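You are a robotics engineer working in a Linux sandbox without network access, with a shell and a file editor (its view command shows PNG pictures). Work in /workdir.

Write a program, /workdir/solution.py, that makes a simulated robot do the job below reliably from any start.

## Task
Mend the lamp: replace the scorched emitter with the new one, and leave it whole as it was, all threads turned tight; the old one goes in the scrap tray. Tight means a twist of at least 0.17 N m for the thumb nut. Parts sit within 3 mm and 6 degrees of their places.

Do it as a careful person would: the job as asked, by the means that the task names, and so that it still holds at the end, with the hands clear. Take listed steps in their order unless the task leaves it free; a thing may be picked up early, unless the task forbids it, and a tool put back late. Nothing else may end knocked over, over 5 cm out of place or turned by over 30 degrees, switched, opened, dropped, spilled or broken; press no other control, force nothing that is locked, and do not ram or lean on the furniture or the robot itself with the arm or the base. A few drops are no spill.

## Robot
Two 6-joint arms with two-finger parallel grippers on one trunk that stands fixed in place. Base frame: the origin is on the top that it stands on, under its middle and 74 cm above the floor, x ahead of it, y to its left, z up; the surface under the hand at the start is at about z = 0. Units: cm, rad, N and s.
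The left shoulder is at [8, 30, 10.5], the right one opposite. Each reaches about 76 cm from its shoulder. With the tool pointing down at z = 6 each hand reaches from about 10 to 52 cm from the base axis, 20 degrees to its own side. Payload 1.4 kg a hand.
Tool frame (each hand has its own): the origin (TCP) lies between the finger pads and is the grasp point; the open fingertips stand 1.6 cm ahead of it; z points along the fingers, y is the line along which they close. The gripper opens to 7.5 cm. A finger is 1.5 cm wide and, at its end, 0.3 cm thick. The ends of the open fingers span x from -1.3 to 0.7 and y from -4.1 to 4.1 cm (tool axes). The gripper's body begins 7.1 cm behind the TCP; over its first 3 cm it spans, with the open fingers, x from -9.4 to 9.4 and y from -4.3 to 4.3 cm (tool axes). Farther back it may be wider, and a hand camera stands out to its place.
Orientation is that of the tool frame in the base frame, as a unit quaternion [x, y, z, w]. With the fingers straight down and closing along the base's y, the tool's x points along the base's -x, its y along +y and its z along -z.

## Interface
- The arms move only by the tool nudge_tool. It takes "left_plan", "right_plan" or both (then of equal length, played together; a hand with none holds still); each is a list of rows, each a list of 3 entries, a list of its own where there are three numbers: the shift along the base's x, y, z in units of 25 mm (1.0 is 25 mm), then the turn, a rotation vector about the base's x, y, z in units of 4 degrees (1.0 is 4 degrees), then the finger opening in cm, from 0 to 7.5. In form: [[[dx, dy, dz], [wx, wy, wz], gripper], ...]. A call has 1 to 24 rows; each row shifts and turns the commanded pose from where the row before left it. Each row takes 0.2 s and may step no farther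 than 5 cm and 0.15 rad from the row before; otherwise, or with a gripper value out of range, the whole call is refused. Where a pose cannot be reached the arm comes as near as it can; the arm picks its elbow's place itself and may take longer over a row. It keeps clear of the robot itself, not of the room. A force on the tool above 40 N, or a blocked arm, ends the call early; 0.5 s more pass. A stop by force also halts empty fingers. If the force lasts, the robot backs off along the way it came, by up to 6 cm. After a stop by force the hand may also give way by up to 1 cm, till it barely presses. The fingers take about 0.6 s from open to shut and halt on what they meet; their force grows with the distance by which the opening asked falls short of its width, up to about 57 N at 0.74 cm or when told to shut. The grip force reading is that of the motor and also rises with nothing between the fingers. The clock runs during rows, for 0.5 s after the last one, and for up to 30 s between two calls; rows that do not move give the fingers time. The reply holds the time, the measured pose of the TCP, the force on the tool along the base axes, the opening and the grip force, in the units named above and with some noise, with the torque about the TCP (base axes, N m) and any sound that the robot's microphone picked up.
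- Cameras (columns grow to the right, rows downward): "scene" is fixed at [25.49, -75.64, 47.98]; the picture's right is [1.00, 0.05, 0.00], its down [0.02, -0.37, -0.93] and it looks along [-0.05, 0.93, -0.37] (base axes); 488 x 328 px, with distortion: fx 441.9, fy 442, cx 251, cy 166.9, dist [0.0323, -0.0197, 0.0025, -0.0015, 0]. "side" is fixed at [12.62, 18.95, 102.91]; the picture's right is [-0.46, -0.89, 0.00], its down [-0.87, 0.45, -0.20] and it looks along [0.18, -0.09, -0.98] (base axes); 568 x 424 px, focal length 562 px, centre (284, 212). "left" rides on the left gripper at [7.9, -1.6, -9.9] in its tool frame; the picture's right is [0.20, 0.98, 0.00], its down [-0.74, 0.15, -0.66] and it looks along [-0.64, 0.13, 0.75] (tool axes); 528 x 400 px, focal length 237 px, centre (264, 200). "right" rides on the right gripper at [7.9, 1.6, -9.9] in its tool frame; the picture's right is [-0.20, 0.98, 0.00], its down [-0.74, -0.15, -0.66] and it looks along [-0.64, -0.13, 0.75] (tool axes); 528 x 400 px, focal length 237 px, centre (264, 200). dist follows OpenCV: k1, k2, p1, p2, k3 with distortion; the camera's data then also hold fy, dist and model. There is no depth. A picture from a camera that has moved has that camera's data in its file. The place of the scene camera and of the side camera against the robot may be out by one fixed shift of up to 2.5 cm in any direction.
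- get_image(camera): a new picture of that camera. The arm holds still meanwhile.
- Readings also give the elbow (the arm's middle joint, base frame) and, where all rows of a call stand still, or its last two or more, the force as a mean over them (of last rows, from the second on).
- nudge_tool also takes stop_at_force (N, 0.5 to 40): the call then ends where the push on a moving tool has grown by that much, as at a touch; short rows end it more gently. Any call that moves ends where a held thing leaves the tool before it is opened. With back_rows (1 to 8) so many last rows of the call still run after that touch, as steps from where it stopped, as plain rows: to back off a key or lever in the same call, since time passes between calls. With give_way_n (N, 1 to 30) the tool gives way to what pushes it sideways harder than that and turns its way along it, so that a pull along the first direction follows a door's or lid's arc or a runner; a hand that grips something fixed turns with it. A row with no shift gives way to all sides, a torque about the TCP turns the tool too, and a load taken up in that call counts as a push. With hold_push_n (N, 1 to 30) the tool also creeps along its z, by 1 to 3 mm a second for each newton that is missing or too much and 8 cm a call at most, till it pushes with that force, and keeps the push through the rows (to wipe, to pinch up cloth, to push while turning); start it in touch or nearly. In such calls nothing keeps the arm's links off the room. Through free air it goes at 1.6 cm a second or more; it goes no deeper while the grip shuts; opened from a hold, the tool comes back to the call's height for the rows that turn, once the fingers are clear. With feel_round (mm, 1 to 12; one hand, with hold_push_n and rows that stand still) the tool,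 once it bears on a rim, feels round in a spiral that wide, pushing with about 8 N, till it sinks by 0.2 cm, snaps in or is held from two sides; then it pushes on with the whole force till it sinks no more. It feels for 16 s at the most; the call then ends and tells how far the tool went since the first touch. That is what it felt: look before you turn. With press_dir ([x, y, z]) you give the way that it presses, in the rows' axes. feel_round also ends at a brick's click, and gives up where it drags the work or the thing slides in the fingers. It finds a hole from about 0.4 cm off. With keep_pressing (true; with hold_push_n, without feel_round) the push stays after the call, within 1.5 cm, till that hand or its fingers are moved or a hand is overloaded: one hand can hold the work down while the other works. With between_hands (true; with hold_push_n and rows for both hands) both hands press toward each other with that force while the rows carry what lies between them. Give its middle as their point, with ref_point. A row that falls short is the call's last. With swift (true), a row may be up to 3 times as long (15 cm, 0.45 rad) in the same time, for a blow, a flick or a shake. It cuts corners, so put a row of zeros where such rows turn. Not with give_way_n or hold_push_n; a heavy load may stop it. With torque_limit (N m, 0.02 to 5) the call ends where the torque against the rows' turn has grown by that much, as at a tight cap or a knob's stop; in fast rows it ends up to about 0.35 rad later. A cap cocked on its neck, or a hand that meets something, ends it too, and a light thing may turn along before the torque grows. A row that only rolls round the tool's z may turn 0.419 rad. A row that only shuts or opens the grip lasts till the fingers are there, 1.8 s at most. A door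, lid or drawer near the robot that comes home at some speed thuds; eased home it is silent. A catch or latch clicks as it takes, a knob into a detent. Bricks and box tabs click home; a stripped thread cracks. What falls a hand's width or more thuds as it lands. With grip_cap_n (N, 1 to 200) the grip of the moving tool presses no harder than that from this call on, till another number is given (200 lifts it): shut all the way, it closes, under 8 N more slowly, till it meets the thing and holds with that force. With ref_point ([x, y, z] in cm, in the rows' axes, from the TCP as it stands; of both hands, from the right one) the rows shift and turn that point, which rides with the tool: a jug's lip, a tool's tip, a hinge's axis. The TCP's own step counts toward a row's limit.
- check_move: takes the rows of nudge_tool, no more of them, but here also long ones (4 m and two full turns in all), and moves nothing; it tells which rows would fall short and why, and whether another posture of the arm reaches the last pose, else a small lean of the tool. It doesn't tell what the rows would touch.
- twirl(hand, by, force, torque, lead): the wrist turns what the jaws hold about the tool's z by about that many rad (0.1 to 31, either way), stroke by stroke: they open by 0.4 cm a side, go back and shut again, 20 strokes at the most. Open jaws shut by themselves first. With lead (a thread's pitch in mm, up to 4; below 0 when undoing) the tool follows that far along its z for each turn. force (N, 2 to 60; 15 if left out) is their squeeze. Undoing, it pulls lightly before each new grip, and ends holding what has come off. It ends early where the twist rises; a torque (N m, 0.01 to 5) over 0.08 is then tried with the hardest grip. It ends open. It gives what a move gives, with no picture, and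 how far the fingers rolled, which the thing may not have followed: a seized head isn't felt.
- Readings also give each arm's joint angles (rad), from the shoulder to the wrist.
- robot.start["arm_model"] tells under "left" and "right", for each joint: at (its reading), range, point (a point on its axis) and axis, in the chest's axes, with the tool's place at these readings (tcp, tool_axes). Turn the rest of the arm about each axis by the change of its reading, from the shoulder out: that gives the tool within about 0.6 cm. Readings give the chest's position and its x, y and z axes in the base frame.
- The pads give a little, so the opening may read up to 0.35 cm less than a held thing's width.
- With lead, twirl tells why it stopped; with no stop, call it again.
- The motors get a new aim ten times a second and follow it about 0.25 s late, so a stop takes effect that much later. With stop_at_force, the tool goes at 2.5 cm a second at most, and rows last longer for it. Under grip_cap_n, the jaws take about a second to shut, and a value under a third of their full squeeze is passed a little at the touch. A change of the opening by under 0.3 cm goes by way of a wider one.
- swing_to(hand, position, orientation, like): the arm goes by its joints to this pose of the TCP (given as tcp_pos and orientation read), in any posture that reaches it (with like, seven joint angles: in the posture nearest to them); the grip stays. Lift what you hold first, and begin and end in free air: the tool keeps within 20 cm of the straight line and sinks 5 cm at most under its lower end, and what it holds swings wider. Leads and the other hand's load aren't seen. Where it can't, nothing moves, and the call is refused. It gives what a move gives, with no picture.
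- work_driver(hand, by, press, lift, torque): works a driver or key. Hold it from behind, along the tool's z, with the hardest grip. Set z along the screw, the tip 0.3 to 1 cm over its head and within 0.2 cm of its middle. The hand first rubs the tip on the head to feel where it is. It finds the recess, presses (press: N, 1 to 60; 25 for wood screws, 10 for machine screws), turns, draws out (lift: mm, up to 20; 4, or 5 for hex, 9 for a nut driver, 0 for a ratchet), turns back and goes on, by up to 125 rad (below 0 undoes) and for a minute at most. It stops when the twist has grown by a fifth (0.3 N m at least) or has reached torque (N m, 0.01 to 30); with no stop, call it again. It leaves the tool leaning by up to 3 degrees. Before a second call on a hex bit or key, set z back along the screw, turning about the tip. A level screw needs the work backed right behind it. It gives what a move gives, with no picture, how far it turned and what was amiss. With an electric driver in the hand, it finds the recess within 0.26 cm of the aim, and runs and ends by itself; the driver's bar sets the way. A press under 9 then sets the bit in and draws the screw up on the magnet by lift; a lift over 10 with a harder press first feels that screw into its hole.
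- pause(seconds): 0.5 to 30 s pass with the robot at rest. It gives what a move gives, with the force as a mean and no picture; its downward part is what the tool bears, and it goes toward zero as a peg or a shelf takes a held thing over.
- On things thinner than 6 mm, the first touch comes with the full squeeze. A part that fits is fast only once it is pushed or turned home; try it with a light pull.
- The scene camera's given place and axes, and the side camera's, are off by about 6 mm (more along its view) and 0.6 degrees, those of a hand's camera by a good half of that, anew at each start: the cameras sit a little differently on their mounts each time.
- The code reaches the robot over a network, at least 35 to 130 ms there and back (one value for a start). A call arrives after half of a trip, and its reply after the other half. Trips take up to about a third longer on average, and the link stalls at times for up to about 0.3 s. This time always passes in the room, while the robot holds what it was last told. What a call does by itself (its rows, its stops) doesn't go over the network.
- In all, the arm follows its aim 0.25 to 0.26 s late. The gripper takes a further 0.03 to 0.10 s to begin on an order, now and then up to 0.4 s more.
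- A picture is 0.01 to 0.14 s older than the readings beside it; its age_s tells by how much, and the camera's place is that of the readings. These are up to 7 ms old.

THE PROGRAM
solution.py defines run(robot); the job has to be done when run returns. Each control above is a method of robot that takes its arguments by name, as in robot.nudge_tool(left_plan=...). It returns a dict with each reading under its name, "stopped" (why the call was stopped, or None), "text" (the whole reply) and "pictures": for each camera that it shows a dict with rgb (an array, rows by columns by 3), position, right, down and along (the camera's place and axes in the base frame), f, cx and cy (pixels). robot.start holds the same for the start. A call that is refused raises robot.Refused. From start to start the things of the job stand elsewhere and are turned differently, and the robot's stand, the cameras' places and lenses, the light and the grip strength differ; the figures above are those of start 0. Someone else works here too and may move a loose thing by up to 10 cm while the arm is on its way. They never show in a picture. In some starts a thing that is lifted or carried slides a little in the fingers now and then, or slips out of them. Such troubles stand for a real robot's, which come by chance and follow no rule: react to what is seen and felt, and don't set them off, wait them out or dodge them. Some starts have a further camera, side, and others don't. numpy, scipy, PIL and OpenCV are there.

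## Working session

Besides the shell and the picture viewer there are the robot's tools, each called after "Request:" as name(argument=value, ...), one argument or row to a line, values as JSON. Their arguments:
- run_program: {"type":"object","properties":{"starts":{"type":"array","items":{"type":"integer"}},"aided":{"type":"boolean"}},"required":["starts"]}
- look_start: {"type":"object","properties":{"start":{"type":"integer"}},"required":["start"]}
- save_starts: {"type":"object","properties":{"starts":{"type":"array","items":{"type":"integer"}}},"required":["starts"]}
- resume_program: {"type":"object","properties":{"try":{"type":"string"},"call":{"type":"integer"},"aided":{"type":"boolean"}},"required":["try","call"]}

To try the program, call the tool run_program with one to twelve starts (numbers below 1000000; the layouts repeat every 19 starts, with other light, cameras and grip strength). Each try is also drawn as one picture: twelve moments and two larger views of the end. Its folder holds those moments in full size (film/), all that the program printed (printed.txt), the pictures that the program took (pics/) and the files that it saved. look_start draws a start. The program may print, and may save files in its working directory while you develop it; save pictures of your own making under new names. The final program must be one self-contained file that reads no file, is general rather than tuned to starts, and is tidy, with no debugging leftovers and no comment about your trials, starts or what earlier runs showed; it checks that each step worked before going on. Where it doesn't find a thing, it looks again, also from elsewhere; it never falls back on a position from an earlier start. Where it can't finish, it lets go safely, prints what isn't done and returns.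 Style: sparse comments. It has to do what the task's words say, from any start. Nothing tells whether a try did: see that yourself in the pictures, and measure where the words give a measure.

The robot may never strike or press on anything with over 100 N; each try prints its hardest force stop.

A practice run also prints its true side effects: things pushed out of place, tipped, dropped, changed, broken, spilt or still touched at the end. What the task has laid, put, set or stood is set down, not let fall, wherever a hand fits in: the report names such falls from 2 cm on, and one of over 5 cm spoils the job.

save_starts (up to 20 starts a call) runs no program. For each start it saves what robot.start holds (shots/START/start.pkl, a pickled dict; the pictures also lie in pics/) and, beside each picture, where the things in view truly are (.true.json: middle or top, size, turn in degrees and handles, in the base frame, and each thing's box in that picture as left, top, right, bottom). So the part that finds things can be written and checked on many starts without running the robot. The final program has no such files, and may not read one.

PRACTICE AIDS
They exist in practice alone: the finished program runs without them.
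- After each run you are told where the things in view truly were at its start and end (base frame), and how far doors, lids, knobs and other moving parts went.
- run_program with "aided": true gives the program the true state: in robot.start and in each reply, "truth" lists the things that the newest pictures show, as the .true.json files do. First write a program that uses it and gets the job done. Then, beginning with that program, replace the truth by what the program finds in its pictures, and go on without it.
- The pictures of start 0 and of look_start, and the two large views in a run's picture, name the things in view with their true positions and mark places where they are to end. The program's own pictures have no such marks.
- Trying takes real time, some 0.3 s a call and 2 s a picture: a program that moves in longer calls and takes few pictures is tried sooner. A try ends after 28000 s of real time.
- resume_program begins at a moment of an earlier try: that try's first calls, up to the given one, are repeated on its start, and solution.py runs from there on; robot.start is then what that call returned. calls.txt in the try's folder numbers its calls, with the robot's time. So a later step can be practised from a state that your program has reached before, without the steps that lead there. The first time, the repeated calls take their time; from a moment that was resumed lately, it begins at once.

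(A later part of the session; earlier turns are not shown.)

Request:
run_program(
  starts=[7000,7001,7002,7003,7004,7005,7006,7007,7008,7009],
)

```text
start 7000: the program ran to its end; ended at 866 s after 465 calls; force stops 0; side effects: none; picture: runs/055_start7000/film.png
truly, at the start (base frame, cm): new emitter middle [18.5, 13.6, 0.6], turned 22.0 degrees; window frame middle [33.8, 19.5, 6.7], turned -90.0 degrees; thumb nut middle [33.8, 22.9, 7.9], turned -90.0 degrees; thumb nut middle [33.8, 16.1, 7.9], turned -90.0 degrees; scorched emitter middle [33.8, 19.5, 5.6], turned -90.0 degrees; lamp scrap top [34.8, -9.5, 0.4], turned -90.0 degrees; dosing tip middle [40.8, -35.3, 2.6], turned -90.0 degrees; dosing tip middle [40.8, -39.5, 2.6], turned -90.0 degrees; check valve middle [30.8, -34.5, 1.5], turned -90.0 degrees; tip board middle [40.8, -39.5, 0.9], turned -90.0 degrees; leaflet middle [55.9, 22.2, 13.3], turned -84.0 degrees; check valve middle [31.4, -39.5, 1.5], turned -90.0 degrees; dosing tip middle [40.8, -43.7, 2.6], turned -90.0 degrees; check valve middle [30.8, -44.5, 1.5], turned -90.0 degrees; scrap tray middle [34.8, -9.5, 1.5], turned -90.0 degrees; leaflet middle [62.7, -62.5, 13.3], turned -90.0 degrees
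truly, at the end (base frame, cm): new emitter middle [33.8, 19.5, 5.6], turned -90.0 degrees; window frame middle [33.8, 19.5, 6.7], turned -90.0 degrees; thumb nut middle [33.8, 22.9, 7.9], turned 107.0 degrees; thumb nut middle [33.8, 16.1, 7.9], turned 122.0 degrees; scorched emitter middle [33.8, -8.5, 1.0], turned -157.0 degrees; lamp scrap top [34.8, -9.5, 0.4], turned -90.0 degrees; check valve middle [31.4, -39.5, 1.5], turned -90.0 degrees; check valve middle [30.8, -34.5, 1.5], turned -90.0 degrees; check valve middle [30.8, -44.5, 1.5], turned -90.0 degrees; dosing tip middle [40.8, -39.5, 2.6], turned -90.0 degrees; dosing tip middle [40.8, -35.3, 2.6], turned -90.0 degrees; dosing tip middle [40.8, -43.7, 2.6], turned -90.0 degrees; tip board middle [40.8, -39.5, 0.9], turned -90.0 degrees; scrap tray middle [34.8, -9.5, 1.5], turned -90.0 degrees; leaflet middle [55.9, 22.2, 13.3], turned -84.0 degrees; leaflet middle [62.7, -62.5, 13.3], turned -90.0 degrees
The lamp is mended.

start 7001: the program ran to its end; ended at 772 s after 421 calls; force stops 0; side effects: none; picture: runs/055_start7001/film.png
truly, at the start (base frame, cm): new emitter middle [40.6, -4.9, 0.6], turned -85.0 degrees; window frame middle [28.8, -5.5, 6.7], turned -90.0 degrees; thumb nut middle [28.8, -2.1, 7.9], turned -90.0 degrees; thumb nut middle [28.8, -8.9, 7.9], turned -90.0 degrees; scorched emitter middle [28.8, -5.5, 5.6], turned -90.0 degrees; lamp scrap top [24.3, -24.6, 0.4], turned -6.0 degrees; scrap tray middle [24.3, -24.6, 1.5], turned -6.0 degrees; leaflet middle [58.0, -11.1, 13.3], turned -85.0 degrees; dosing tip middle [35.8, -60.3, 2.6], turned -90.0 degrees; tip board middle [35.8, -64.5, 0.9], turned -90.0 degrees; check valve middle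 [25.8, -69.5, 1.5], turned -90.0 degrees
truly, at the end (base frame, cm): new emitter middle [28.8, -5.5, 5.6], turned -90.0 degrees; window frame middle [28.8, -5.4, 6.7], turned -89.0 degrees; thumb nut middle [28.8, -2.1, 7.9], turned 88.0 degrees; thumb nut middle [28.8, -8.9, 7.9], turned 111.0 degrees; scorched emitter middle [24.2, -24.5, 1.0], turned -94.0 degrees; lamp scrap top [24.3, -24.6, 0.4], turned -7.0 degrees; scrap tray middle [24.3, -24.6, 1.5], turned -7.0 degrees; check valve middle [25.8, -59.5, 1.5], turned -90.0 degrees; dosing tip middle [35.8, -60.3, 2.6], turned -90.0 degrees; check valve middle [26.4, -64.5, 1.5], turned -90.0 degrees; tip board middle [35.8, -64.5, 0.9], turned -90.0 degrees; check valve middle [25.8, -69.5, 1.5], turned -90.0 degrees; leaflet middle [58.0, -11.1, 13.3], turned -85.0 degrees
The lamp is mended.

start 7002: the program ran to its end; ended at 835 s after 451 calls; force stops 0; side effects: none; picture: runs/055_start7002/film.png
truly, at the start (base frame, cm): new emitter middle [18.1, -0.6, 0.6], turned 56.0 degrees; window frame middle [28.8, -5.5, 6.7], turned -90.0 degrees; thumb nut middle [28.8, -2.1, 7.9], turned -90.0 degrees; thumb nut middle [28.8, -8.9, 7.9], turned -90.0 degrees; scorched emitter middle [28.8, -5.5, 5.6], turned -90.0 degrees; lamp scrap top [23.1, -20.2, 0.4], turned -175.0 degrees; scrap tray middle [23.1, -20.2, 1.5], turned -175.0 degrees; leaflet middle [58.1, 4.6, 13.3], turned -95.0 degrees; check valve middle [25.8, -59.5, 1.5], turned -90.0 degrees; tip board middle [35.8, -64.5, 0.9], turned -90.0 degrees; check valve middle [25.8, -69.5, 1.5], turned -90.0 degrees
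truly, at the end (base frame, cm): new emitter middle [28.8, -5.5, 5.6], turned 90.0 degrees; window frame middle [28.8, -5.5, 6.7], turned -90.0 degrees; thumb nut middle [28.8, -2.1, 7.9], turned 69.0 degrees; thumb nut middle [28.8, -8.9, 7.9], turned 71.0 degrees; scorched emitter middle [22.6, -20.4, 1.0], turned -102.0 degrees; scrap tray middle [23.1, -20.2, 1.5], turned -175.0 degrees; check valve middle [25.8, -59.5, 1.5], turned -90.0 degrees; check valve middle [26.4, -64.5, 1.5], turned -90.0 degrees; tip board middle [35.8, -64.5, 0.9], turned -90.0 degrees; check valve middle [25.8, -69.5, 1.5], turned -90.0 degrees
The lamp is mended.

start 7003: the program ran to its end; ended at 885 s after 477 calls; force stops 0; side effects: none; picture: runs/055_start7003/film.png
truly, at the start (base frame, cm): new emitter middle [39.0, 28.8, 0.6], turned 58.0 degrees; window frame middle [33.8, 19.5, 6.7], turned -90.0 degrees; thumb nut middle [33.8, 22.9, 7.9], turned -90.0 degrees; thumb nut middle [33.8, 16.1, 7.9], turned -90.0 degrees; scorched emitter middle [33.8, 19.5, 5.6], turned -90.0 degrees; lamp scrap top [34.8, -9.5, 0.4], turned -90.0 degrees; dosing tip middle [40.8, -35.3, 2.6], turned -90.0 degrees; dosing tip middle [40.8, -39.5, 2.6], turned -90.0 degrees; check valve middle [30.8, -34.5, 1.5], turned -90.0 degrees; tip board middle [40.8, -39.5, 0.9], turned -90.0 degrees; check valve middle [31.4, -39.5, 1.5], turned -90.0 degrees; dosing tip middle [40.8, -43.7, 2.6], turned -90.0 degrees; check valve middle [30.8, -44.5, 1.5], turned -90.0 degrees; scrap tray middle [34.8, -9.5, 1.5], turned -90.0 degrees; leaflet middle [64.6, 17.8, 13.3], turned -82.0 degrees; leaflet middle [62.7, -62.5, 13.3], turned -90.0 degrees
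truly, at the end (base frame, cm): new emitter middle [33.8, 19.5, 5.6], turned -90.0 degrees; window frame middle [33.8, 19.5, 6.7], turned -90.0 degrees; thumb nut middle [33.8, 22.9, 7.9], turned -139.0 degrees; thumb nut middle [33.8, 16.1, 7.9], turned 118.0 degrees; scorched emitter middle [34.3, -8.7, 1.0], turned -157.0 degrees; lamp scrap top [34.8, -9.5, 0.4], turned -90.0 degrees; check valve middle [31.4, -39.5, 1.5], turned -90.0 degrees; check valve middle [30.8, -44.5, 1.5], turned -90.0 degrees; check valve middle [30.8, -34.5, 1.5], turned -90.0 degrees; dosing tip middle [40.8, -39.5, 2.6], turned -90.0 degrees; dosing tip middle [40.8, -43.7, 2.6], turned -90.0 degrees; dosing tip middle [40.8, -35.3, 2.6], turned -90.0 degrees; tip board middle [40.8, -39.5, 0.9], turned -90.0 degrees; scrap tray middle [34.8, -9.5, 1.5], turned -90.0 degrees; leaflet middle [62.7, -62.5, 13.3], turned -90.0 degrees; leaflet middle [64.6, 17.8, 13.3], turned -82.0 degrees
The lamp is mended.

start 7004: the program ran to its end; ended at 730 s after 393 calls; force stops 0; side effects: none; picture: runs/055_start7004/film.png
truly, at the start (base frame, cm): new emitter middle [20.5, 9.3, 0.6], turned 152.0 degrees; window frame middle [28.8, -5.5, 6.7], turned -90.0 degrees; thumb nut middle [28.8, -2.1, 7.9], turned -90.0 degrees; thumb nut middle [28.8, -8.9, 7.9], turned -90.0 degrees; scorched emitter middle [28.8, -5.5, 5.6], turned -90.0 degrees; lamp scrap top [29.8, -34.5, 0.4], turned -90.0 degrees; scrap tray middle [29.8, -34.5, 1.5], turned -90.0 degrees; leaflet middle [51.9, -3.0, 13.3], turned -88.0 degrees; tip board middle [35.8, -64.5, 0.9], turned -90.0 degrees; check valve middle [26.4, -64.5, 1.5], turned -90.0 degrees; check valve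 middle [25.8, -69.5, 1.5], turned -90.0 degrees
truly, at the end (base frame, cm): new emitter middle [28.8, -5.5, 5.6], turned -90.0 degrees; window frame middle [28.8, -5.5, 6.7], turned -89.0 degrees; thumb nut middle [28.8, -2.1, 7.9], turned 79.0 degrees; thumb nut middle [28.8, -8.9, 7.9], turned 79.0 degrees; scorched emitter middle [29.5, -34.5, 1.0], turned -107.0 degrees; lamp scrap top [29.8, -34.5, 0.4], turned -90.0 degrees; scrap tray middle [29.8, -34.5, 1.5], turned -90.0 degrees; check valve middle [25.8, -59.5, 1.5], turned -90.0 degrees; check valve middle [26.4, -64.5, 1.5], turned -90.0 degrees; tip board middle [35.8, -64.5, 0.9], turned -90.0 degrees; check valve middle [25.8, -69.5, 1.5], turned -90.0 degrees; leaflet middle [51.9, -3.0, 13.3], turned -88.0 degrees
The lamp is mended.

start 7005: the program ran to its end; ended at 870 s after 458 calls; force stops 0; side effects: none; picture: runs/055_start7005/film.png
truly, at the start (base frame, cm): new emitter middle [39.5, 4.0, 0.6], turned 105.0 degrees; window frame middle [33.8, 19.5, 6.7], turned -90.0 degrees; thumb nut middle [33.8, 22.9, 7.9], turned -90.0 degrees; thumb nut middle [33.8, 16.1, 7.9], turned -90.0 degrees; scorched emitter middle [33.8, 19.5, 5.6], turned -90.0 degrees; lamp scrap top [34.8, -9.5, 0.4], turned -90.0 degrees; dosing tip middle [40.8, -35.3, 2.6], turned -90.0 degrees; dosing tip middle [40.8, -39.5, 2.6], turned -90.0 degrees; check valve middle [30.8, -34.5, 1.5], turned -90.0 degrees; leaflet middle [55.8, 28.7, 13.3], turned -89.0 degrees; tip board middle [40.8, -39.5, 0.9], turned -90.0 degrees; check valve middle [31.4, -39.5, 1.5], turned -90.0 degrees; dosing tip middle [40.8, -43.7, 2.6], turned -90.0 degrees; check valve middle [30.8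, -44.5, 1.5], turned -90.0 degrees; scrap tray middle [34.8, -9.5, 1.5], turned -90.0 degrees; leaflet middle [62.7, -62.5, 13.3], turned -90.0 degrees
truly, at the end (base frame, cm): new emitter middle [33.8, 19.5, 5.6], turned 90.0 degrees; window frame middle [33.8, 19.5, 6.7], turned -90.0 degrees; thumb nut middle [33.8, 22.9, 7.9], turned 97.0 degrees; thumb nut middle [33.8, 16.1, 7.9], turned 69.0 degrees; scorched emitter middle [34.6, -9.0, 1.0], turned -87.0 degrees; lamp scrap top [34.8, -9.5, 0.4], turned -90.0 degrees; check valve middle [31.4, -39.5, 1.5], turned -90.0 degrees; check valve middle [30.8, -34.5, 1.5], turned -90.0 degrees; check valve middle [30.8, -44.5, 1.5], turned -90.0 degrees; dosing tip middle [40.8, -39.5, 2.6], turned -90.0 degrees; dosing tip middle [40.8, -35.3, 2.6], turned -90.0 degrees; dosing tip middle [40.8, -43.7, 2.6], turned -90.0 degrees; tip board middle [40.8, -39.5, 0.9], turned -90.0 degrees; leaflet middle [55.8, 28.7, 13.3], turned -89.0 degrees; scrap tray middle [34.8, -9.5, 1.5], turned -90.0 degrees; leaflet middle [62.7, -62.5, 13.3], turned -90.0 degrees
The lamp is mended.

start 7006: the program ran to its end; ended at 742 s after 395 calls; force stops 0; side effects: none; picture: runs/055_start7006/film.png
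truly, at the start (base frame, cm): new emitter middle [21.7, 15.6, 0.6], turned -114.0 degrees; window frame middle [33.8, 19.5, 6.7], turned -90.0 degrees; thumb nut middle [33.8, 22.9, 7.9], turned -90.0 degrees; thumb nut middle [33.8, 16.1, 7.9], turned -90.0 degrees; scorched emitter middle [33.8, 19.5, 5.6], turned -90.0 degrees; lamp scrap top [31.7, -7.3, 0.4], turned -170.0 degrees; dosing tip middle [40.8, -35.3, 2.6], turned -90.0 degrees; dosing tip middle [40.8, -39.5, 2.6], turned -90.0 degrees; check valve middle [30.8, -34.5, 1.5], turned -90.0 degrees; tip board middle [40.8, -39.5, 0.9], turned -90.0 degrees; check valve middle [31.4, -39.5, 1.5], turned -90.0 degrees; dosing tip middle [40.8, -43.7, 2.6], turned -90.0 degrees; leaflet middle [54.5, 18.2, 13.3], turned -93.0 degrees; check valve middle [30.8, -44.5, 1.5], turned -90.0 degrees; scrap tray middle [31.7, -7.3, 1.5], turned -170.0 degrees; leaflet middle [62.7, -62.5, 13.3], turned -90.0 degrees
truly, at the end (base frame, cm): new emitter middle [33.8, 19.5, 5.6], turned -90.0 degrees; window frame middle [33.8, 19.6, 6.7], turned -90.0 degrees; thumb nut middle [33.8, 22.9, 7.9], turned 99.0 degrees; thumb nut middle [33.8, 16.1, 7.9], turned 116.0 degrees; scorched emitter middle [31.4, -7.3, 1.0], turned -141.0 degrees; lamp scrap top [31.7, -7.3, 0.4], turned -170.0 degrees; check valve middle [31.4, -39.5, 1.5], turned -90.0 degrees; check valve middle [30.8, -44.5, 1.5], turned -90.0 degrees; check valve middle [30.8, -34.5, 1.5], turned -90.0 degrees; dosing tip middle [40.8, -43.7, 2.6], turned -90.0 degrees; dosing tip middle [40.8, -35.3, 2.6], turned -90.0 degrees; tip board middle [40.8, -39.5, 0.9], turned -90.0 degrees; scrap tray middle [31.7, -7.3, 1.5], turned -170.0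 degrees; leaflet middle [54.5, 18.2, 13.3], turned -93.0 degrees; leaflet middle [62.7, -62.5, 13.3], turned -90.0 degrees
The lamp is mended.

start 7007: the program ran to its end; ended at 794 s after 415 calls; force stops 0; side effects: none; picture: runs/055_start7007/film.png
truly, at the start (base frame, cm): new emitter middle [21.4, -9.8, 0.6], turned -14.0 degrees; window frame middle [33.8, -10.5, 6.7], turned -90.0 degrees; thumb nut middle [33.8, -7.1, 7.9], turned -90.0 degrees; thumb nut middle [33.8, -13.9, 7.9], turned -90.0 degrees; scorched emitter middle [33.8, -10.5, 5.6], turned -90.0 degrees; lamp scrap top [26.6, -25.8, 0.4], turned 173.0 degrees; scrap tray middle [26.6, -25.8, 1.5], turned 173.0 degrees; leaflet middle [53.1, -2.2, 13.3], turned -80.0 degrees; dosing tip middle [40.8, -69.5, 2.6], turned -90.0 degrees; tip board middle [40.8, -69.5, 0.9], turned -90.0 degrees
truly, at the end (base frame, cm): new emitter middle [33.8, -10.5, 5.6], turned 90.0 degrees; window frame middle [33.8, -10.4, 6.7], turned -89.0 degrees; thumb nut middle [33.8, -7.1, 7.9], turned 84.0 degrees; thumb nut middle [33.8, -13.9, 7.9], turned -177.0 degrees; scorched emitter middle [26.5, -25.6, 1.0], turned -101.0 degrees; lamp scrap top [26.6, -25.8, 0.4], turned 172.0 degrees; scrap tray middle [26.6, -25.8, 1.5], turned 172.0 degrees; check valve middle [30.8, -64.5, 1.5], turned -90.0 degrees; check valve middle [31.4, -69.5, 1.5], turned -90.0 degrees; dosing tip middle [40.8, -69.5, 2.6], turned -90.0 degrees; tip board middle [40.8, -69.5, 0.9], turned -90.0 degrees; check valve middle [30.8, -74.5, 1.5], turned -90.0 degrees; dosing tip middle [40.8, -73.7, 2.6], turned -90.0 degrees
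The lamp is mended.

start 7008: the program ran to its end; ended at 773 s after 420 calls; force stops 0; side effects: none; picture: runs/055_start7008/film.png
truly, at the start (base frame, cm): new emitter middle [35.4, -3.4, 0.6], turned -17.0 degrees; window frame middle [28.8, -5.5, 6.7], turned -90.0 degrees; thumb nut middle [28.8, -2.1, 7.9], turned -90.0 degrees; thumb nut middle [28.8, -8.9, 7.9], turned -90.0 degrees; scorched emitter middle [28.8, -5.5, 5.6], turned -90.0 degrees; lamp scrap top [34.5, -24.7, 0.4], turned -162.0 degrees; scrap tray middle [34.5, -24.7, 1.5], turned -162.0 degrees; leaflet middle [58.6, -0.4, 13.3], turned -103.0 degrees; dosing tip middle [35.8, -64.5, 2.6], turned -90.0 degrees; tip board middle [35.8, -64.5, 0.9], turned -90.0 degrees; dosing tip middle [35.8, -68.7, 2.6], turned -90.0 degrees
truly, at the end (base frame, cm): new emitter middle [28.8, -5.5, 5.6], turned 90.0 degrees; window frame middle [28.8, -5.5, 6.7], turned -89.0 degrees; thumb nut middle [28.8, -2.1, 7.9], turned 101.0 degrees; thumb nut middle [28.8, -8.9, 7.9], turned 70.0 degrees; scorched emitter middle [34.5, -24.5, 1.0], turned -99.0 degrees; lamp scrap top [34.5, -24.7, 0.4], turned -162.0 degrees; scrap tray middle [34.5, -24.7, 1.5], turned -162.0 degrees; check valve middle [25.8, -59.5, 1.5], turned -90.0 degrees; dosing tip middle [35.8, -60.3, 2.6], turned -90.0 degrees; check valve middle [26.4, -64.5, 1.5], turned -90.0 degrees; tip board middle [35.8, -64.5, 0.9], turned -90.0 degrees; check valve middle [25.8, -69.5, 1.5], turned -90.0 degrees
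The lamp is mended.

start 7009: the program ran to its end; ended at 805 s after 425 calls; force stops 0; side effects: none; picture: runs/055_start7009/film.png
truly, at the start (base frame, cm): new emitter middle [42.2, 15.2, 0.6], turned -5.0 degrees; window frame middle [33.8, 19.5, 6.7], turned -90.0 degrees; thumb nut middle [33.8, 22.9, 7.9], turned -90.0 degrees; thumb nut middle [33.8, 16.1, 7.9], turned -90.0 degrees; scorched emitter middle [33.8, 19.5, 5.6], turned -90.0 degrees; lamp scrap top [34.8, -9.5, 0.4], turned -90.0 degrees; dosing tip middle [40.8, -35.3, 2.6], turned -90.0 degrees; dosing tip middle [40.8, -39.5, 2.6], turned -90.0 degrees; check valve middle [30.8, -34.5, 1.5], turned -90.0 degrees; tip board middle [40.8, -39.5, 0.9], turned -90.0 degrees; check valve middle [31.4, -39.5, 1.5], turned -90.0 degrees; dosing tip middle [40.8, -43.7, 2.6], turned -90.0 degrees; check valve middle [30.8, -44.5, 1.5], turned -90.0 degrees; leaflet middle [63.5, 27.6, 13.3], turned -96.0 degrees; scrap tray middle [34.8, -9.5, 1.5], turned -90.0 degrees; leaflet middle [62.7, -62.5, 13.3], turned -90.0 degrees
truly, at the end (base frame, cm): new emitter middle [33.8, 19.5, 5.6], turned -90.0 degrees; window frame middle [33.8, 19.5, 6.7], turned -90.0 degrees; thumb nut middle [33.8, 22.9, 7.9], turned 101.0 degrees; thumb nut middle [33.8, 16.1, 7.9], turned 99.0 degrees; scorched emitter middle [34.7, -9.3, 1.0], turned -87.0 degrees; lamp scrap top [34.8, -9.5, 0.4], turned -90.0 degrees; check valve middle [31.4, -39.5, 1.5], turned -90.0 degrees; check valve middle [30.8, -34.5, 1.5], turned -90.0 degrees; check valve middle [30.8, -44.5, 1.5], turned -90.0 degrees; dosing tip middle [40.8, -39.5, 2.6], turned -90.0 degrees; dosing tip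 middle [40.8, -35.3, 2.6], turned -90.0 degrees; dosing tip middle [40.8, -43.7, 2.6], turned -90.0 degrees; tip board middle [40.8, -39.5, 0.9], turned -90.0 degrees; scrap tray middle [34.8, -9.5, 1.5], turned -90.0 degrees; leaflet middle [63.5, 27.6, 13.3], turned -96.0 degrees; leaflet middle [62.7, -62.5, 13.3], turned -90.0 degrees
The lamp is mended.
```

Request:
run_program(
  starts=[7010,7011,7012,7013,7014,7015,7016,7017,7018,7019],
)

```text
start 7010: the program ran to its end; ended at 759 s after 400 calls; force stops 0; side effects: none; picture: runs/056_start7010/film.png
truly, at the start (base frame, cm): new emitter middle [23.4, -16.1, 0.6], turned 137.0 degrees; window frame middle [28.8, -5.5, 6.7], turned -90.0 degrees; thumb nut middle [28.8, -2.1, 7.9], turned -90.0 degrees; thumb nut middle [28.8, -8.9, 7.9], turned -90.0 degrees; scorched emitter middle [28.8, -5.5, 5.6], turned -90.0 degrees; lamp scrap top [35.7, -22.6, 0.4], turned -14.0 degrees; scrap tray middle [35.7, -22.6, 1.5], turned -14.0 degrees; leaflet middle [54.3, -0.8, 13.3], turned -88.0 degrees
truly, at the end (base frame, cm): new emitter middle [28.8, -5.5, 5.6], turned -90.0 degrees; window frame middle [28.8, -5.5, 6.7], turned -89.0 degrees; thumb nut middle [28.8, -2.1, 7.9], turned 95.0 degrees; thumb nut middle [28.8, -8.9, 7.9], turned 92.0 degrees; scorched emitter middle [35.6, -22.5, 1.0], turned -97.0 degrees; lamp scrap top [35.7, -22.6, 0.4], turned -14.0 degrees; scrap tray middle [35.7, -22.6, 1.5], turned -14.0 degrees; check valve middle [25.8, -59.5, 1.5], turned -90.0 degrees; check valve middle [26.4, -64.5, 1.5], turned -90.0 degrees; check valve middle [25.8, -69.5, 1.5], turned -90.0 degrees
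The lamp is mended.

start 7011: the program ran to its end; ended at 795 s after 431 calls; force stops 0; side effects: none; picture: runs/056_start7011/film.png
truly, at the start (base frame, cm): new emitter middle [20.9, 11.8, 0.6], turned 94.0 degrees; window frame middle [33.8, 19.5, 6.7], turned -90.0 degrees; thumb nut middle [33.8, 22.9, 7.9], turned -90.0 degrees; thumb nut middle [33.8, 16.1, 7.9], turned -90.0 degrees; scorched emitter middle [33.8, 19.5, 5.6], turned -90.0 degrees; lamp scrap top [34.8, -9.5, 0.4], turned -90.0 degrees; dosing tip middle [40.8, -35.3, 2.6], turned -90.0 degrees; dosing tip middle [40.8, -39.5, 2.6], turned -90.0 degrees; check valve middle [30.8, -34.5, 1.5], turned -90.0 degrees; tip board middle [40.8, -39.5, 0.9], turned -90.0 degrees; check valve middle [31.4, -39.5, 1.5], turned -90.0 degrees; dosing tip middle [40.8, -43.7, 2.6], turned -90.0 degrees; check valve middle [30.8, -44.5, 1.5], turned -90.0 degrees; leaflet middle [62.5, 28.1, 13.3], turned -74.0 degrees; scrap tray middle [34.8, -9.5, 1.5], turned -90.0 degrees; leaflet middle [62.7, -62.5, 13.3], turned -90.0 degrees
truly, at the end (base frame, cm): new emitter middle [33.8, 19.5, 5.6], turned 90.0 degrees; window frame middle [33.8, 19.5, 6.7], turned -90.0 degrees; thumb nut middle [33.8, 22.9, 7.9], turned 103.0 degrees; thumb nut middle [33.8, 16.1, 7.9], turned 164.0 degrees; scorched emitter middle [35.0, -10.2, 1.0], turned -87.0 degrees; lamp scrap top [34.8, -9.5, 0.4], turned -90.0 degrees; check valve middle [31.4, -39.5, 1.5], turned -90.0 degrees; check valve middle [30.8, -34.5, 1.5], turned -90.0 degrees; check valve middle [30.8, -44.5, 1.5], turned -90.0 degrees; dosing tip middle [40.8, -39.5, 2.6], turned -90.0 degrees; dosing tip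 middle [40.8, -35.3, 2.6], turned -90.0 degrees; dosing tip middle [40.8, -43.7, 2.6], turned -90.0 degrees; tip board middle [40.8, -39.5, 0.9], turned -90.0 degrees; scrap tray middle [34.8, -9.5, 1.5], turned -90.0 degrees; leaflet middle [62.5, 28.1, 13.3], turned -74.0 degrees; leaflet middle [62.7, -62.5, 13.3], turned -90.0 degrees
The lamp is mended.

start 7012: the program ran to its end; ended at 755 s after 411 calls; force stops 0; side effects: none; picture: runs/056_start7012/film.png
truly, at the start (base frame, cm): new emitter middle [34.2, -22.4, 0.6], turned 10.0 degrees; window frame middle [33.8, -10.5, 6.7], turned -90.0 degrees; thumb nut middle [33.8, -7.1, 7.9], turned -90.0 degrees; thumb nut middle [33.8, -13.9, 7.9], turned -90.0 degrees; scorched emitter middle [33.8, -10.5, 5.6], turned -90.0 degrees; lamp scrap top [33.6, -35.7, 0.4], turned -64.0 degrees; scrap tray middle [33.6, -35.7, 1.5], turned -64.0 degrees; leaflet middle [55.6, -2.7, 13.3], turned -73.0 degrees; dosing tip middle [40.8, -65.3, 2.6], turned -90.0 degrees; check valve middle [30.8, -64.5, 1.5], turned -90.0 degrees; dosing tip middle [40.8, -69.5, 2.6], turned -90.0 degrees; tip board middle [40.8, -69.5, 0.9], turned -90.0 degrees; check valve middle [31.4, -69.5, 1.5], turned -90.0 degrees
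truly, at the end (base frame, cm): new emitter middle [33.8, -10.5, 5.6], turned 90.0 degrees; window frame middle [33.8, -10.5, 6.7], turned -89.0 degrees; thumb nut middle [33.8, -7.1, 7.9], turned 90.0 degrees; thumb nut middle [33.8, -13.9, 7.9], turned 72.0 degrees; scorched emitter middle [33.2, -35.6, 1.0], turned -107.0 degrees; lamp scrap top [33.6, -35.7, 0.4], turned -64.0 degrees; scrap tray middle [33.6, -35.7, 1.5], turned -64.0 degrees; check valve middle [30.8, -64.5, 1.5], turned -90.0 degrees; dosing tip middle [40.8, -65.3, 2.6], turned -90.0 degrees; check valve middle [31.4, -69.5, 1.5], turned -90.0 degrees; dosing tip middle [40.8, -69.5, 2.6], turned -90.0 degrees; tip board middle [40.8, -69.5, 0.9], turned -90.0 degrees; check valve middle [30.8, -74.5, 1.5], turned -90.0 degrees; dosing tip middle [40.8, -73.7, 2.6], turned -90.0 degrees
The lamp is mended.

start 7013: the program ran to its end; ended at 765 s after 399 calls; force stops 0; side effects: none; picture: runs/056_start7013/film.png
truly, at the start (base frame, cm): new emitter middle [29.1, 5.1, 0.6], turned 160.0 degrees; window frame middle [28.8, -5.5, 6.7], turned -90.0 degrees; thumb nut middle [28.8, -2.1, 7.9], turned -90.0 degrees; thumb nut middle [28.8, -8.9, 7.9], turned -90.0 degrees; scorched emitter middle [28.8, -5.5, 5.6], turned -90.0 degrees; lamp scrap top [35.4, -24.6, 0.4], turned -7.0 degrees; scrap tray middle [35.4, -24.6, 1.5], turned -7.0 degrees; leaflet middle [54.6, 6.9, 13.3], turned -79.0 degrees; dosing tip middle [35.8, -60.3, 2.6], turned -90.0 degrees; check valve middle [25.8, -59.5, 1.5], turned -90.0 degrees; dosing tip middle [35.8, -64.5, 2.6], turned -90.0 degrees; tip board middle [35.8, -64.5, 0.9], turned -90.0 degrees
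truly, at the end (base frame, cm): new emitter middle [28.8, -5.5, 5.6], turned -90.0 degrees; window frame middle [28.8, -5.4, 6.7], turned -89.0 degrees; thumb nut middle [28.8, -2.1, 7.9], turned 85.0 degrees; thumb nut middle [28.8, -8.9, 7.9], turned 111.0 degrees; scorched emitter middle [35.1, -24.7, 1.0], turned -101.0 degrees; lamp scrap top [35.4, -24.6, 0.4], turned -7.0 degrees; scrap tray middle [35.4, -24.6, 1.5], turned -7.0 degrees; check valve middle [25.8, -59.5, 1.5], turned -90.0 degrees; dosing tip middle [35.8, -60.3, 2.6], turned -90.0 degrees; check valve middle [26.4, -64.5, 1.5], turned -90.0 degrees; dosing tip middle [35.8, -64.5, 2.6], turned -90.0 degrees; tip board middle [35.8, -64.5, 0.9], turned -90.0 degrees; check valve middle [25.8, -69.5, 1.5], turned -90.0 degrees; leaflet middle [54.6, 6.9, 13.3], turned -79.0 degrees
The lamp is mended.

start 7014: the program ran to its end; ended at 812 s after 434 calls; force stops 0; side effects: none; picture: runs/056_start7014/film.png
truly, at the start (base frame, cm): new emitter middle [13.8, -13.4, 0.6], turned 50.0 degrees; window frame middle [28.8, -5.5, 6.7], turned -90.0 degrees; thumb nut middle [28.8, -2.1, 7.9], turned -90.0 degrees; thumb nut middle [28.8, -8.9, 7.9], turned -90.0 degrees; scorched emitter middle [28.8, -5.5, 5.6], turned -90.0 degrees; lamp scrap top [36.3, -19.2, 0.4], turned 24.0 degrees; scrap tray middle [36.3, -19.2, 1.5], turned 24.0 degrees; leaflet middle [59.7, -5.3, 13.3], turned -94.0 degrees; dosing tip middle [35.8, -60.3, 2.6], turned -90.0 degrees; check valve middle [25.8, -59.5, 1.5], turned -90.0 degrees; dosing tip middle [35.8, -64.5, 2.6], turned -90.0 degrees; tip board middle [35.8, -64.5, 0.9], turned -90.0 degrees; check valve middle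 [26.4, -64.5, 1.5], turned -90.0 degrees
truly, at the end (base frame, cm): new emitter middle [28.8, -5.5, 5.6], turned 90.0 degrees; window frame middle [28.8, -5.4, 6.7], turned -89.0 degrees; thumb nut middle [28.8, -2.1, 7.9], turned 93.0 degrees; thumb nut middle [28.8, -8.9, 7.9], turned 114.0 degrees; scorched emitter middle [36.2, -19.2, 1.0], turned -92.0 degrees; lamp scrap top [36.3, -19.2, 0.4], turned 24.0 degrees; check valve middle [25.8, -59.5, 1.5], turned -90.0 degrees; dosing tip middle [35.8, -60.3, 2.6], turned -90.0 degrees; scrap tray middle [36.3, -19.2, 1.5], turned 24.0 degrees; check valve middle [26.4, -64.5, 1.5], turned -90.0 degrees; dosing tip middle [35.8, -64.5, 2.6], turned -90.0 degrees; tip board middle [35.8, -64.5, 0.9], turned -90.0 degrees; check valve middle [25.8, -69.5, 1.5], turned -90.0 degrees
The lamp is mended.

start 7015: the program ran to its end; ended at 835 s after 424 calls; force stops 0; side effects: none; picture: runs/056_start7015/film.png
truly, at the start (base frame, cm): new emitter middle [24.4, 18.5, 0.6], turned 164.0 degrees; window frame middle [33.8, 19.5, 6.7], turned -90.0 degrees; thumb nut middle [33.8, 22.9, 7.9], turned -90.0 degrees; thumb nut middle [33.8, 16.1, 7.9], turned -90.0 degrees; scorched emitter middle [33.8, 19.5, 5.6], turned -90.0 degrees; lamp scrap top [34.8, -9.5, 0.4], turned -90.0 degrees; dosing tip middle [40.8, -35.3, 2.6], turned -90.0 degrees; dosing tip middle [40.8, -39.5, 2.6], turned -90.0 degrees; check valve middle [30.8, -34.5, 1.5], turned -90.0 degrees; tip board middle [40.8, -39.5, 0.9], turned -90.0 degrees; leaflet middle [55.3, 33.4, 13.3], turned -99.0 degrees; check valve middle [31.4, -39.5, 1.5], turned -90.0 degrees; dosing tip middle [40.8, -43.7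, 2.6], turned -90.0 degrees; check valve middle [30.8, -44.5, 1.5], turned -90.0 degrees; scrap tray middle [34.8, -9.5, 1.5], turned -90.0 degrees; leaflet middle [62.7, -62.5, 13.3], turned -90.0 degrees
truly, at the end (base frame, cm): new emitter middle [33.8, 19.5, 5.6], turned 90.0 degrees; window frame middle [33.8, 19.5, 6.7], turned -90.0 degrees; thumb nut middle [33.8, 22.9, 7.9], turned 98.0 degrees; thumb nut middle [33.8, 16.1, 7.9], turned 64.0 degrees; scorched emitter middle [34.6, -9.6, 1.0], turned -88.0 degrees; lamp scrap top [34.8, -9.5, 0.4], turned -90.0 degrees; check valve middle [31.4, -39.5, 1.5], turned -90.0 degrees; check valve middle [30.8, -44.5, 1.5], turned -90.0 degrees; check valve middle [30.8, -34.5, 1.5], turned -90.0 degrees; dosing tip middle [40.8, -39.5, 2.6], turned -90.0 degrees; dosing tip middle [40.8, -43.7, 2.6], turned -90.0 degrees; dosing tip middle [40.8, -35.3, 2.6], turned -90.0 degrees; tip board middle [40.8, -39.5, 0.9], turned -90.0 degrees; leaflet middle [55.3, 33.4, 13.3], turned -99.0 degrees; scrap tray middle [34.8, -9.5, 1.5], turned -90.0 degrees; leaflet middle [62.7, -62.5, 13.3], turned -90.0 degrees
The lamp is mended.

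start 7016: the program ran to its end; ended at 789 s after 410 calls; force stops 0; side effects: none; picture: runs/056_start7016/film.png
truly, at the start (base frame, cm): new emitter middle [18.1, -2.8, 0.6], turned 142.0 degrees; window frame middle [28.8, -5.5, 6.7], turned -90.0 degrees; thumb nut middle [28.8, -2.1, 7.9], turned -90.0 degrees; thumb nut middle [28.8, -8.9, 7.9], turned -90.0 degrees; scorched emitter middle [28.8, -5.5, 5.6], turned -90.0 degrees; lamp scrap top [32.8, -22.8, 0.4], turned -99.0 degrees; scrap tray middle [32.8, -22.8, 1.5], turned -99.0 degrees; leaflet middle [57.0, -7.2, 13.3], turned -77.0 degrees; tip board middle [35.8, -64.5, 0.9], turned -90.0 degrees; check valve middle [26.4, -64.5, 1.5], turned -90.0 degrees; check valve middle [25.8, -69.5, 1.5], turned -90.0 degrees
truly, at the end (base frame, cm): new emitter middle [28.8, -5.5, 5.6], turned -90.0 degrees; window frame middle [28.8, -5.5, 6.7], turned -89.0 degrees; thumb nut middle [28.8, -2.1, 7.9], turned 99.0 degrees; thumb nut middle [28.8, -8.9, 7.9], turned 48.0 degrees; scorched emitter middle [32.6, -22.8, 1.0], turned -96.0 degrees; lamp scrap top [32.8, -22.8, 0.4], turned -99.0 degrees; scrap tray middle [32.8, -22.8, 1.5], turned -99.0 degrees; check valve middle [25.8, -59.5, 1.5], turned -90.0 degrees; check valve middle [26.4, -64.5, 1.5], turned -90.0 degrees; tip board middle [35.8, -64.5, 0.9], turned -90.0 degrees; check valve middle [25.8, -69.5, 1.5], turned -90.0 degrees; leaflet middle [57.0, -7.2, 13.3], turned -77.0 degrees
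The lamp is mended.

start 7017: the program ran to its end; ended at 752 s after 396 calls; force stops 0; side effects: none; picture: runs/056_start7017/film.png
truly, at the start (base frame, cm): new emitter middle [20.3, 7.8, 0.6], turned 89.0 degrees; window frame middle [33.8, 19.5, 6.7], turned -90.0 degrees; thumb nut middle [33.8, 22.9, 7.9], turned -90.0 degrees; thumb nut middle [33.8, 16.1, 7.9], turned -90.0 degrees; scorched emitter middle [33.8, 19.5, 5.6], turned -90.0 degrees; dosing tip middle [40.8, -35.3, 2.6], turned -90.0 degrees; dosing tip middle [40.8, -39.5, 2.6], turned -90.0 degrees; check valve middle [30.8, -34.5, 1.5], turned -90.0 degrees; tip board middle [40.8, -39.5, 0.9], turned -90.0 degrees; check valve middle [31.4, -39.5, 1.5], turned -90.0 degrees; dosing tip middle [40.8, -43.7, 2.6], turned -90.0 degrees; check valve middle [30.8, -44.5, 1.5], turned -90.0 degrees; scrap tray middle [34.8, -9.5, 1.5], turned -90.0 degrees; leaflet middle [62.1, 6.9, 13.3], turned -74.0 degrees; leaflet middle [62.7, -62.5, 13.3], turned -90.0 degrees
truly, at the end (base frame, cm): new emitter middle [33.8, 19.5, 5.6], turned 90.0 degrees; window frame middle [33.8, 19.5, 6.7], turned -90.0 degrees; thumb nut middle [33.8, 22.9, 7.9], turned 98.0 degrees; thumb nut middle [33.8, 16.1, 7.9], turned 157.0 degrees; scorched emitter middle [34.6, -9.3, 1.0], turned -88.0 degrees; lamp scrap top [34.8, -9.5, 0.4], turned -90.0 degrees; check valve middle [31.4, -39.5, 1.5], turned -90.0 degrees; check valve middle [30.8, -44.5, 1.5], turned -90.0 degrees; check valve middle [30.8, -34.5, 1.5], turned -90.0 degrees; dosing tip middle [40.8, -39.5, 2.6], turned -90.0 degrees; dosing tip middle [40.8, -43.7, 2.6], turned -90.0 degrees; dosing tip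 middle [40.8, -35.3, 2.6], turned -90.0 degrees; tip board middle [40.8, -39.5, 0.9], turned -90.0 degrees; scrap tray middle [34.8, -9.5, 1.5], turned -90.0 degrees; leaflet middle [62.7, -62.5, 13.3], turned -90.0 degrees
The lamp is mended.

start 7018: the program ran to its end; ended at 772 s after 404 calls; force stops 0; side effects: none; picture: runs/056_start7018/film.png
truly, at the start (base frame, cm): new emitter middle [20.3, -13.7, 0.6], turned 155.0 degrees; window frame middle [28.8, -5.5, 6.7], turned -90.0 degrees; thumb nut middle [28.8, -2.1, 7.9], turned -90.0 degrees; thumb nut middle [28.8, -8.9, 7.9], turned -90.0 degrees; scorched emitter middle [28.8, -5.5, 5.6], turned -90.0 degrees; lamp scrap top [30.9, -28.0, 0.4], turned -153.0 degrees; scrap tray middle [30.9, -28.0, 1.5], turned -153.0 degrees; leaflet middle [59.7, -13.1, 13.3], turned -91.0 degrees; check valve middle [26.4, -64.5, 1.5], turned -90.0 degrees; check valve middle [25.8, -69.5, 1.5], turned -90.0 degrees
truly, at the end (base frame, cm): new emitter middle [28.8, -5.5, 5.6], turned -90.0 degrees; window frame middle [28.8, -5.5, 6.7], turned -89.0 degrees; thumb nut middle [28.8, -2.1, 7.9], turned 95.0 degrees; thumb nut middle [28.8, -8.9, 7.9], turned 115.0 degrees; scorched emitter middle [30.8, -27.7, 1.0], turned -107.0 degrees; lamp scrap top [30.9, -28.0, 0.4], turned -153.0 degrees; scrap tray middle [30.9, -28.0, 1.5], turned -153.0 degrees; check valve middle [25.8, -59.5, 1.5], turned -90.0 degrees; check valve middle [26.4, -64.5, 1.5], turned -90.0 degrees; tip board middle [35.8, -64.5, 0.9], turned -90.0 degrees; check valve middle [25.8, -69.5, 1.5], turned -90.0 degrees; leaflet middle [59.7, -13.1, 13.3], turned -91.0 degrees
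The lamp is mended.

start 7019: the program ran to its end; ended at 792 s after 432 calls; force stops 0; side effects: none; picture: runs/056_start7019/film.png
truly, at the start (base frame, cm): new emitter middle [18.5, 13.6, 0.6], turned 22.0 degrees; window frame middle [33.8, 19.5, 6.7], turned -90.0 degrees; thumb nut middle [33.8, 22.9, 7.9], turned -90.0 degrees; thumb nut middle [33.8, 16.1, 7.9], turned -90.0 degrees; scorched emitter middle [33.8, 19.5, 5.6], turned -90.0 degrees; lamp scrap top [34.8, -9.5, 0.4], turned -90.0 degrees; dosing tip middle [40.8, -35.3, 2.6], turned -90.0 degrees; dosing tip middle [40.8, -39.5, 2.6], turned -90.0 degrees; check valve middle [30.8, -34.5, 1.5], turned -90.0 degrees; tip board middle [40.8, -39.5, 0.9], turned -90.0 degrees; leaflet middle [55.9, 22.2, 13.3], turned -84.0 degrees; check valve middle [31.4, -39.5, 1.5], turned -90.0 degrees; dosing tip middle [40.8, -43.7, 2.6], turned -90.0 degrees; check valve middle [30.8, -44.5, 1.5], turned -90.0 degrees; scrap tray middle [34.8, -9.5, 1.5], turned -90.0 degrees; leaflet middle [62.7, -62.5, 13.3], turned -90.0 degrees
truly, at the end (base frame, cm): new emitter middle [33.8, 19.5, 5.6], turned -90.0 degrees; window frame middle [33.8, 19.5, 6.7], turned -90.0 degrees; thumb nut middle [33.8, 22.9, 7.9], turned 103.0 degrees; thumb nut middle [33.8, 16.1, 7.9], turned 124.0 degrees; scorched emitter middle [33.7, -8.5, 1.0], turned -157.0 degrees; lamp scrap top [34.8, -9.5, 0.4], turned -90.0 degrees; check valve middle [31.4, -39.5, 1.5], turned -90.0 degrees; check valve middle [30.8, -44.5, 1.5], turned -90.0 degrees; check valve middle [30.8, -34.5, 1.5], turned -90.0 degrees; dosing tip middle [40.8, -43.7, 2.6], turned -90.0 degrees; dosing tip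 middle [40.8, -35.3, 2.6], turned -90.0 degrees; tip board middle [40.8, -39.5, 0.9], turned -90.0 degrees; scrap tray middle [34.8, -9.5, 1.5], turned -90.0 degrees; leaflet middle [55.9, 22.2, 13.3], turned -84.0 degrees; leaflet middle [62.7, -62.5, 13.3], turned -90.0 degrees
The lamp is mended.
```

```bash
cd /workdir && cmp solution.py final_055.py && echo same; for d in runs/05[56]_*; do [ -d $d ] && echo $d swings=$(grep -c swing_to $d/calls.txt) calls=$(wc -l < $d/calls.txt); done; cat pp.py; ls runs/055_start7003; head -c 1500 runs/055_start7003/calls.txt; cat runs/055_start7003/printed.txt
```

```text
same
runs/055_start7000 swings=12 calls=465
runs/055_start7001 swings=11 calls=421
runs/055_start7002 swings=12 calls=451
runs/055_start7003 swings=12 calls=477
runs/055_start7004 swings=11 calls=393
runs/055_start7005 swings=12 calls=458
runs/055_start7006 swings=11 calls=395
runs/055_start7007 swings=11 calls=415
runs/055_start7008 swings=11 calls=420
runs/055_start7009 swings=11 calls=425
runs/056_start7010 swings=11 calls=400
runs/056_start7011 swings=11 calls=431
runs/056_start7012 swings=11 calls=411
runs/056_start7013 swings=11 calls=399
runs/056_start7014 swings=11 calls=434
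runs/056_start7015 swings=11 calls=424
runs/056_start7016 swings=11 calls=410
runs/056_start7017 swings=11 calls=396
runs/056_start7018 swings=11 calls=404
runs/056_start7019 swings=11 calls=432
import sys,glob,cv2,numpy as np
# pp.py run from to cols [scale]: the program's own pictures of a try without a log
fs=[f for f in sorted(glob.glob(f'/workdir/runs/{sys.argv[1]}/pics/*.png'),key=lambda f:int(f.split('/')[-1].split('_')[0])) if int(sys.argv[2])<=int(f.split('/')[-1].split('_')[0])<=int(sys.argv[3])]
c=int(sys.argv[4]);s=float(sys.argv[5]) if len(sys.argv)>5 else .7;ims=[]
for f in fs:
    im=cv2.resize(cv2.imread(f),None,fx=s,fy=s,interpolation=cv2.INTER_AREA);cv2.putText(im,f.split('/')[-1],(3,14),0,.5,(0,255,255),1);ims.append(im)
while len(ims)%c: ims.append(ims[0]*0)
cv2.imwrite('/workdir/pics/o.png',np.vstack([np.hstack(ims[i:i+c]) for i in range(0,len(ims),c)]))
calls.txt
film
film.png
pics
printed.txt
solution.py
1 2.9 s nudge_tool
2 5.5 s nudge_tool
3 8.3 s nudge_tool
4 8.4 s get_image
5 12.9 s nudge_tool
6 15.7 s nudge_tool
7 15.8 s get_image
8 19.2 s nudge_tool
9 19.3 s get_image
10 22.4 s nudge_tool
11 22.5 s get_image
12 26.2 s nudge_tool
13 26.3 s get_image
14 30.5 s nudge_tool
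15 30.6 s get_image
16 34.7 s nudge_tool
17 34.8 s get_image
18 37.9 s nudge_tool
19 38.0 s get_image
20 42.2 s nudge_tool
21 42.3 s get_image
22 44.1 s nudge_tool
23 44.2 s get_image
24 46.5 s nudge_tool
25 46.6 s get_image
26 48.4 s nudge_tool
27 48.5 s get_image
28 67.3 s swing_to
29 72.8 s nudge_tool
30 72.9 s get_image
31 74.9 s nudge_tool
32 75.0 s get_image
33 79.5 s nudge_tool
34 83.3 s nudge_tool
35 83.4 s get_image
36 87.8 s nudge_tool
37 91.7 s nudge_tool
38 91.8 s get_image
39 96.2 s nudge_tool
40 100.0 s nudge_tool
41 100.1 s get_image
42 102.0 s nudge_tool
43 106.2 s nudge_tool
44 110.0 s nudge_tool
45 110.1 s get_image
46 114.5 s nudge_tool
47 118.8 s nudge_tool
48 118.9 s get_image
49 120.3 s nudge_tool
50 124.5 s nudge_tool
51 128.4 s nudge_tool
52 128.4 s get_image
53 129.9 s nudge_tool
54 134.1 s nudge_tool
55 138.0 s nudge_tool
56 138.1 s get_image
57 139.6 s nudge_tool
58 143.8 s nudge_tool
59 147.6 s nudge_tool
60 147.7 s get_image
61 152.2 s nudge_tool
62 156.2 s nudge_tool
63 156.2 s get_image
64 158.2 s nudge_tool
65 162.4 s nudge_tool
66 166.2 s nudge_tool
67 166.3 s get_image
68 167.7 s nudge_tool
69 171.9 s nudge_tool
70 175.8 s nudge_tool
71 175.8 s get_image
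72 180.4 s nudge_The lamp is mended.
```

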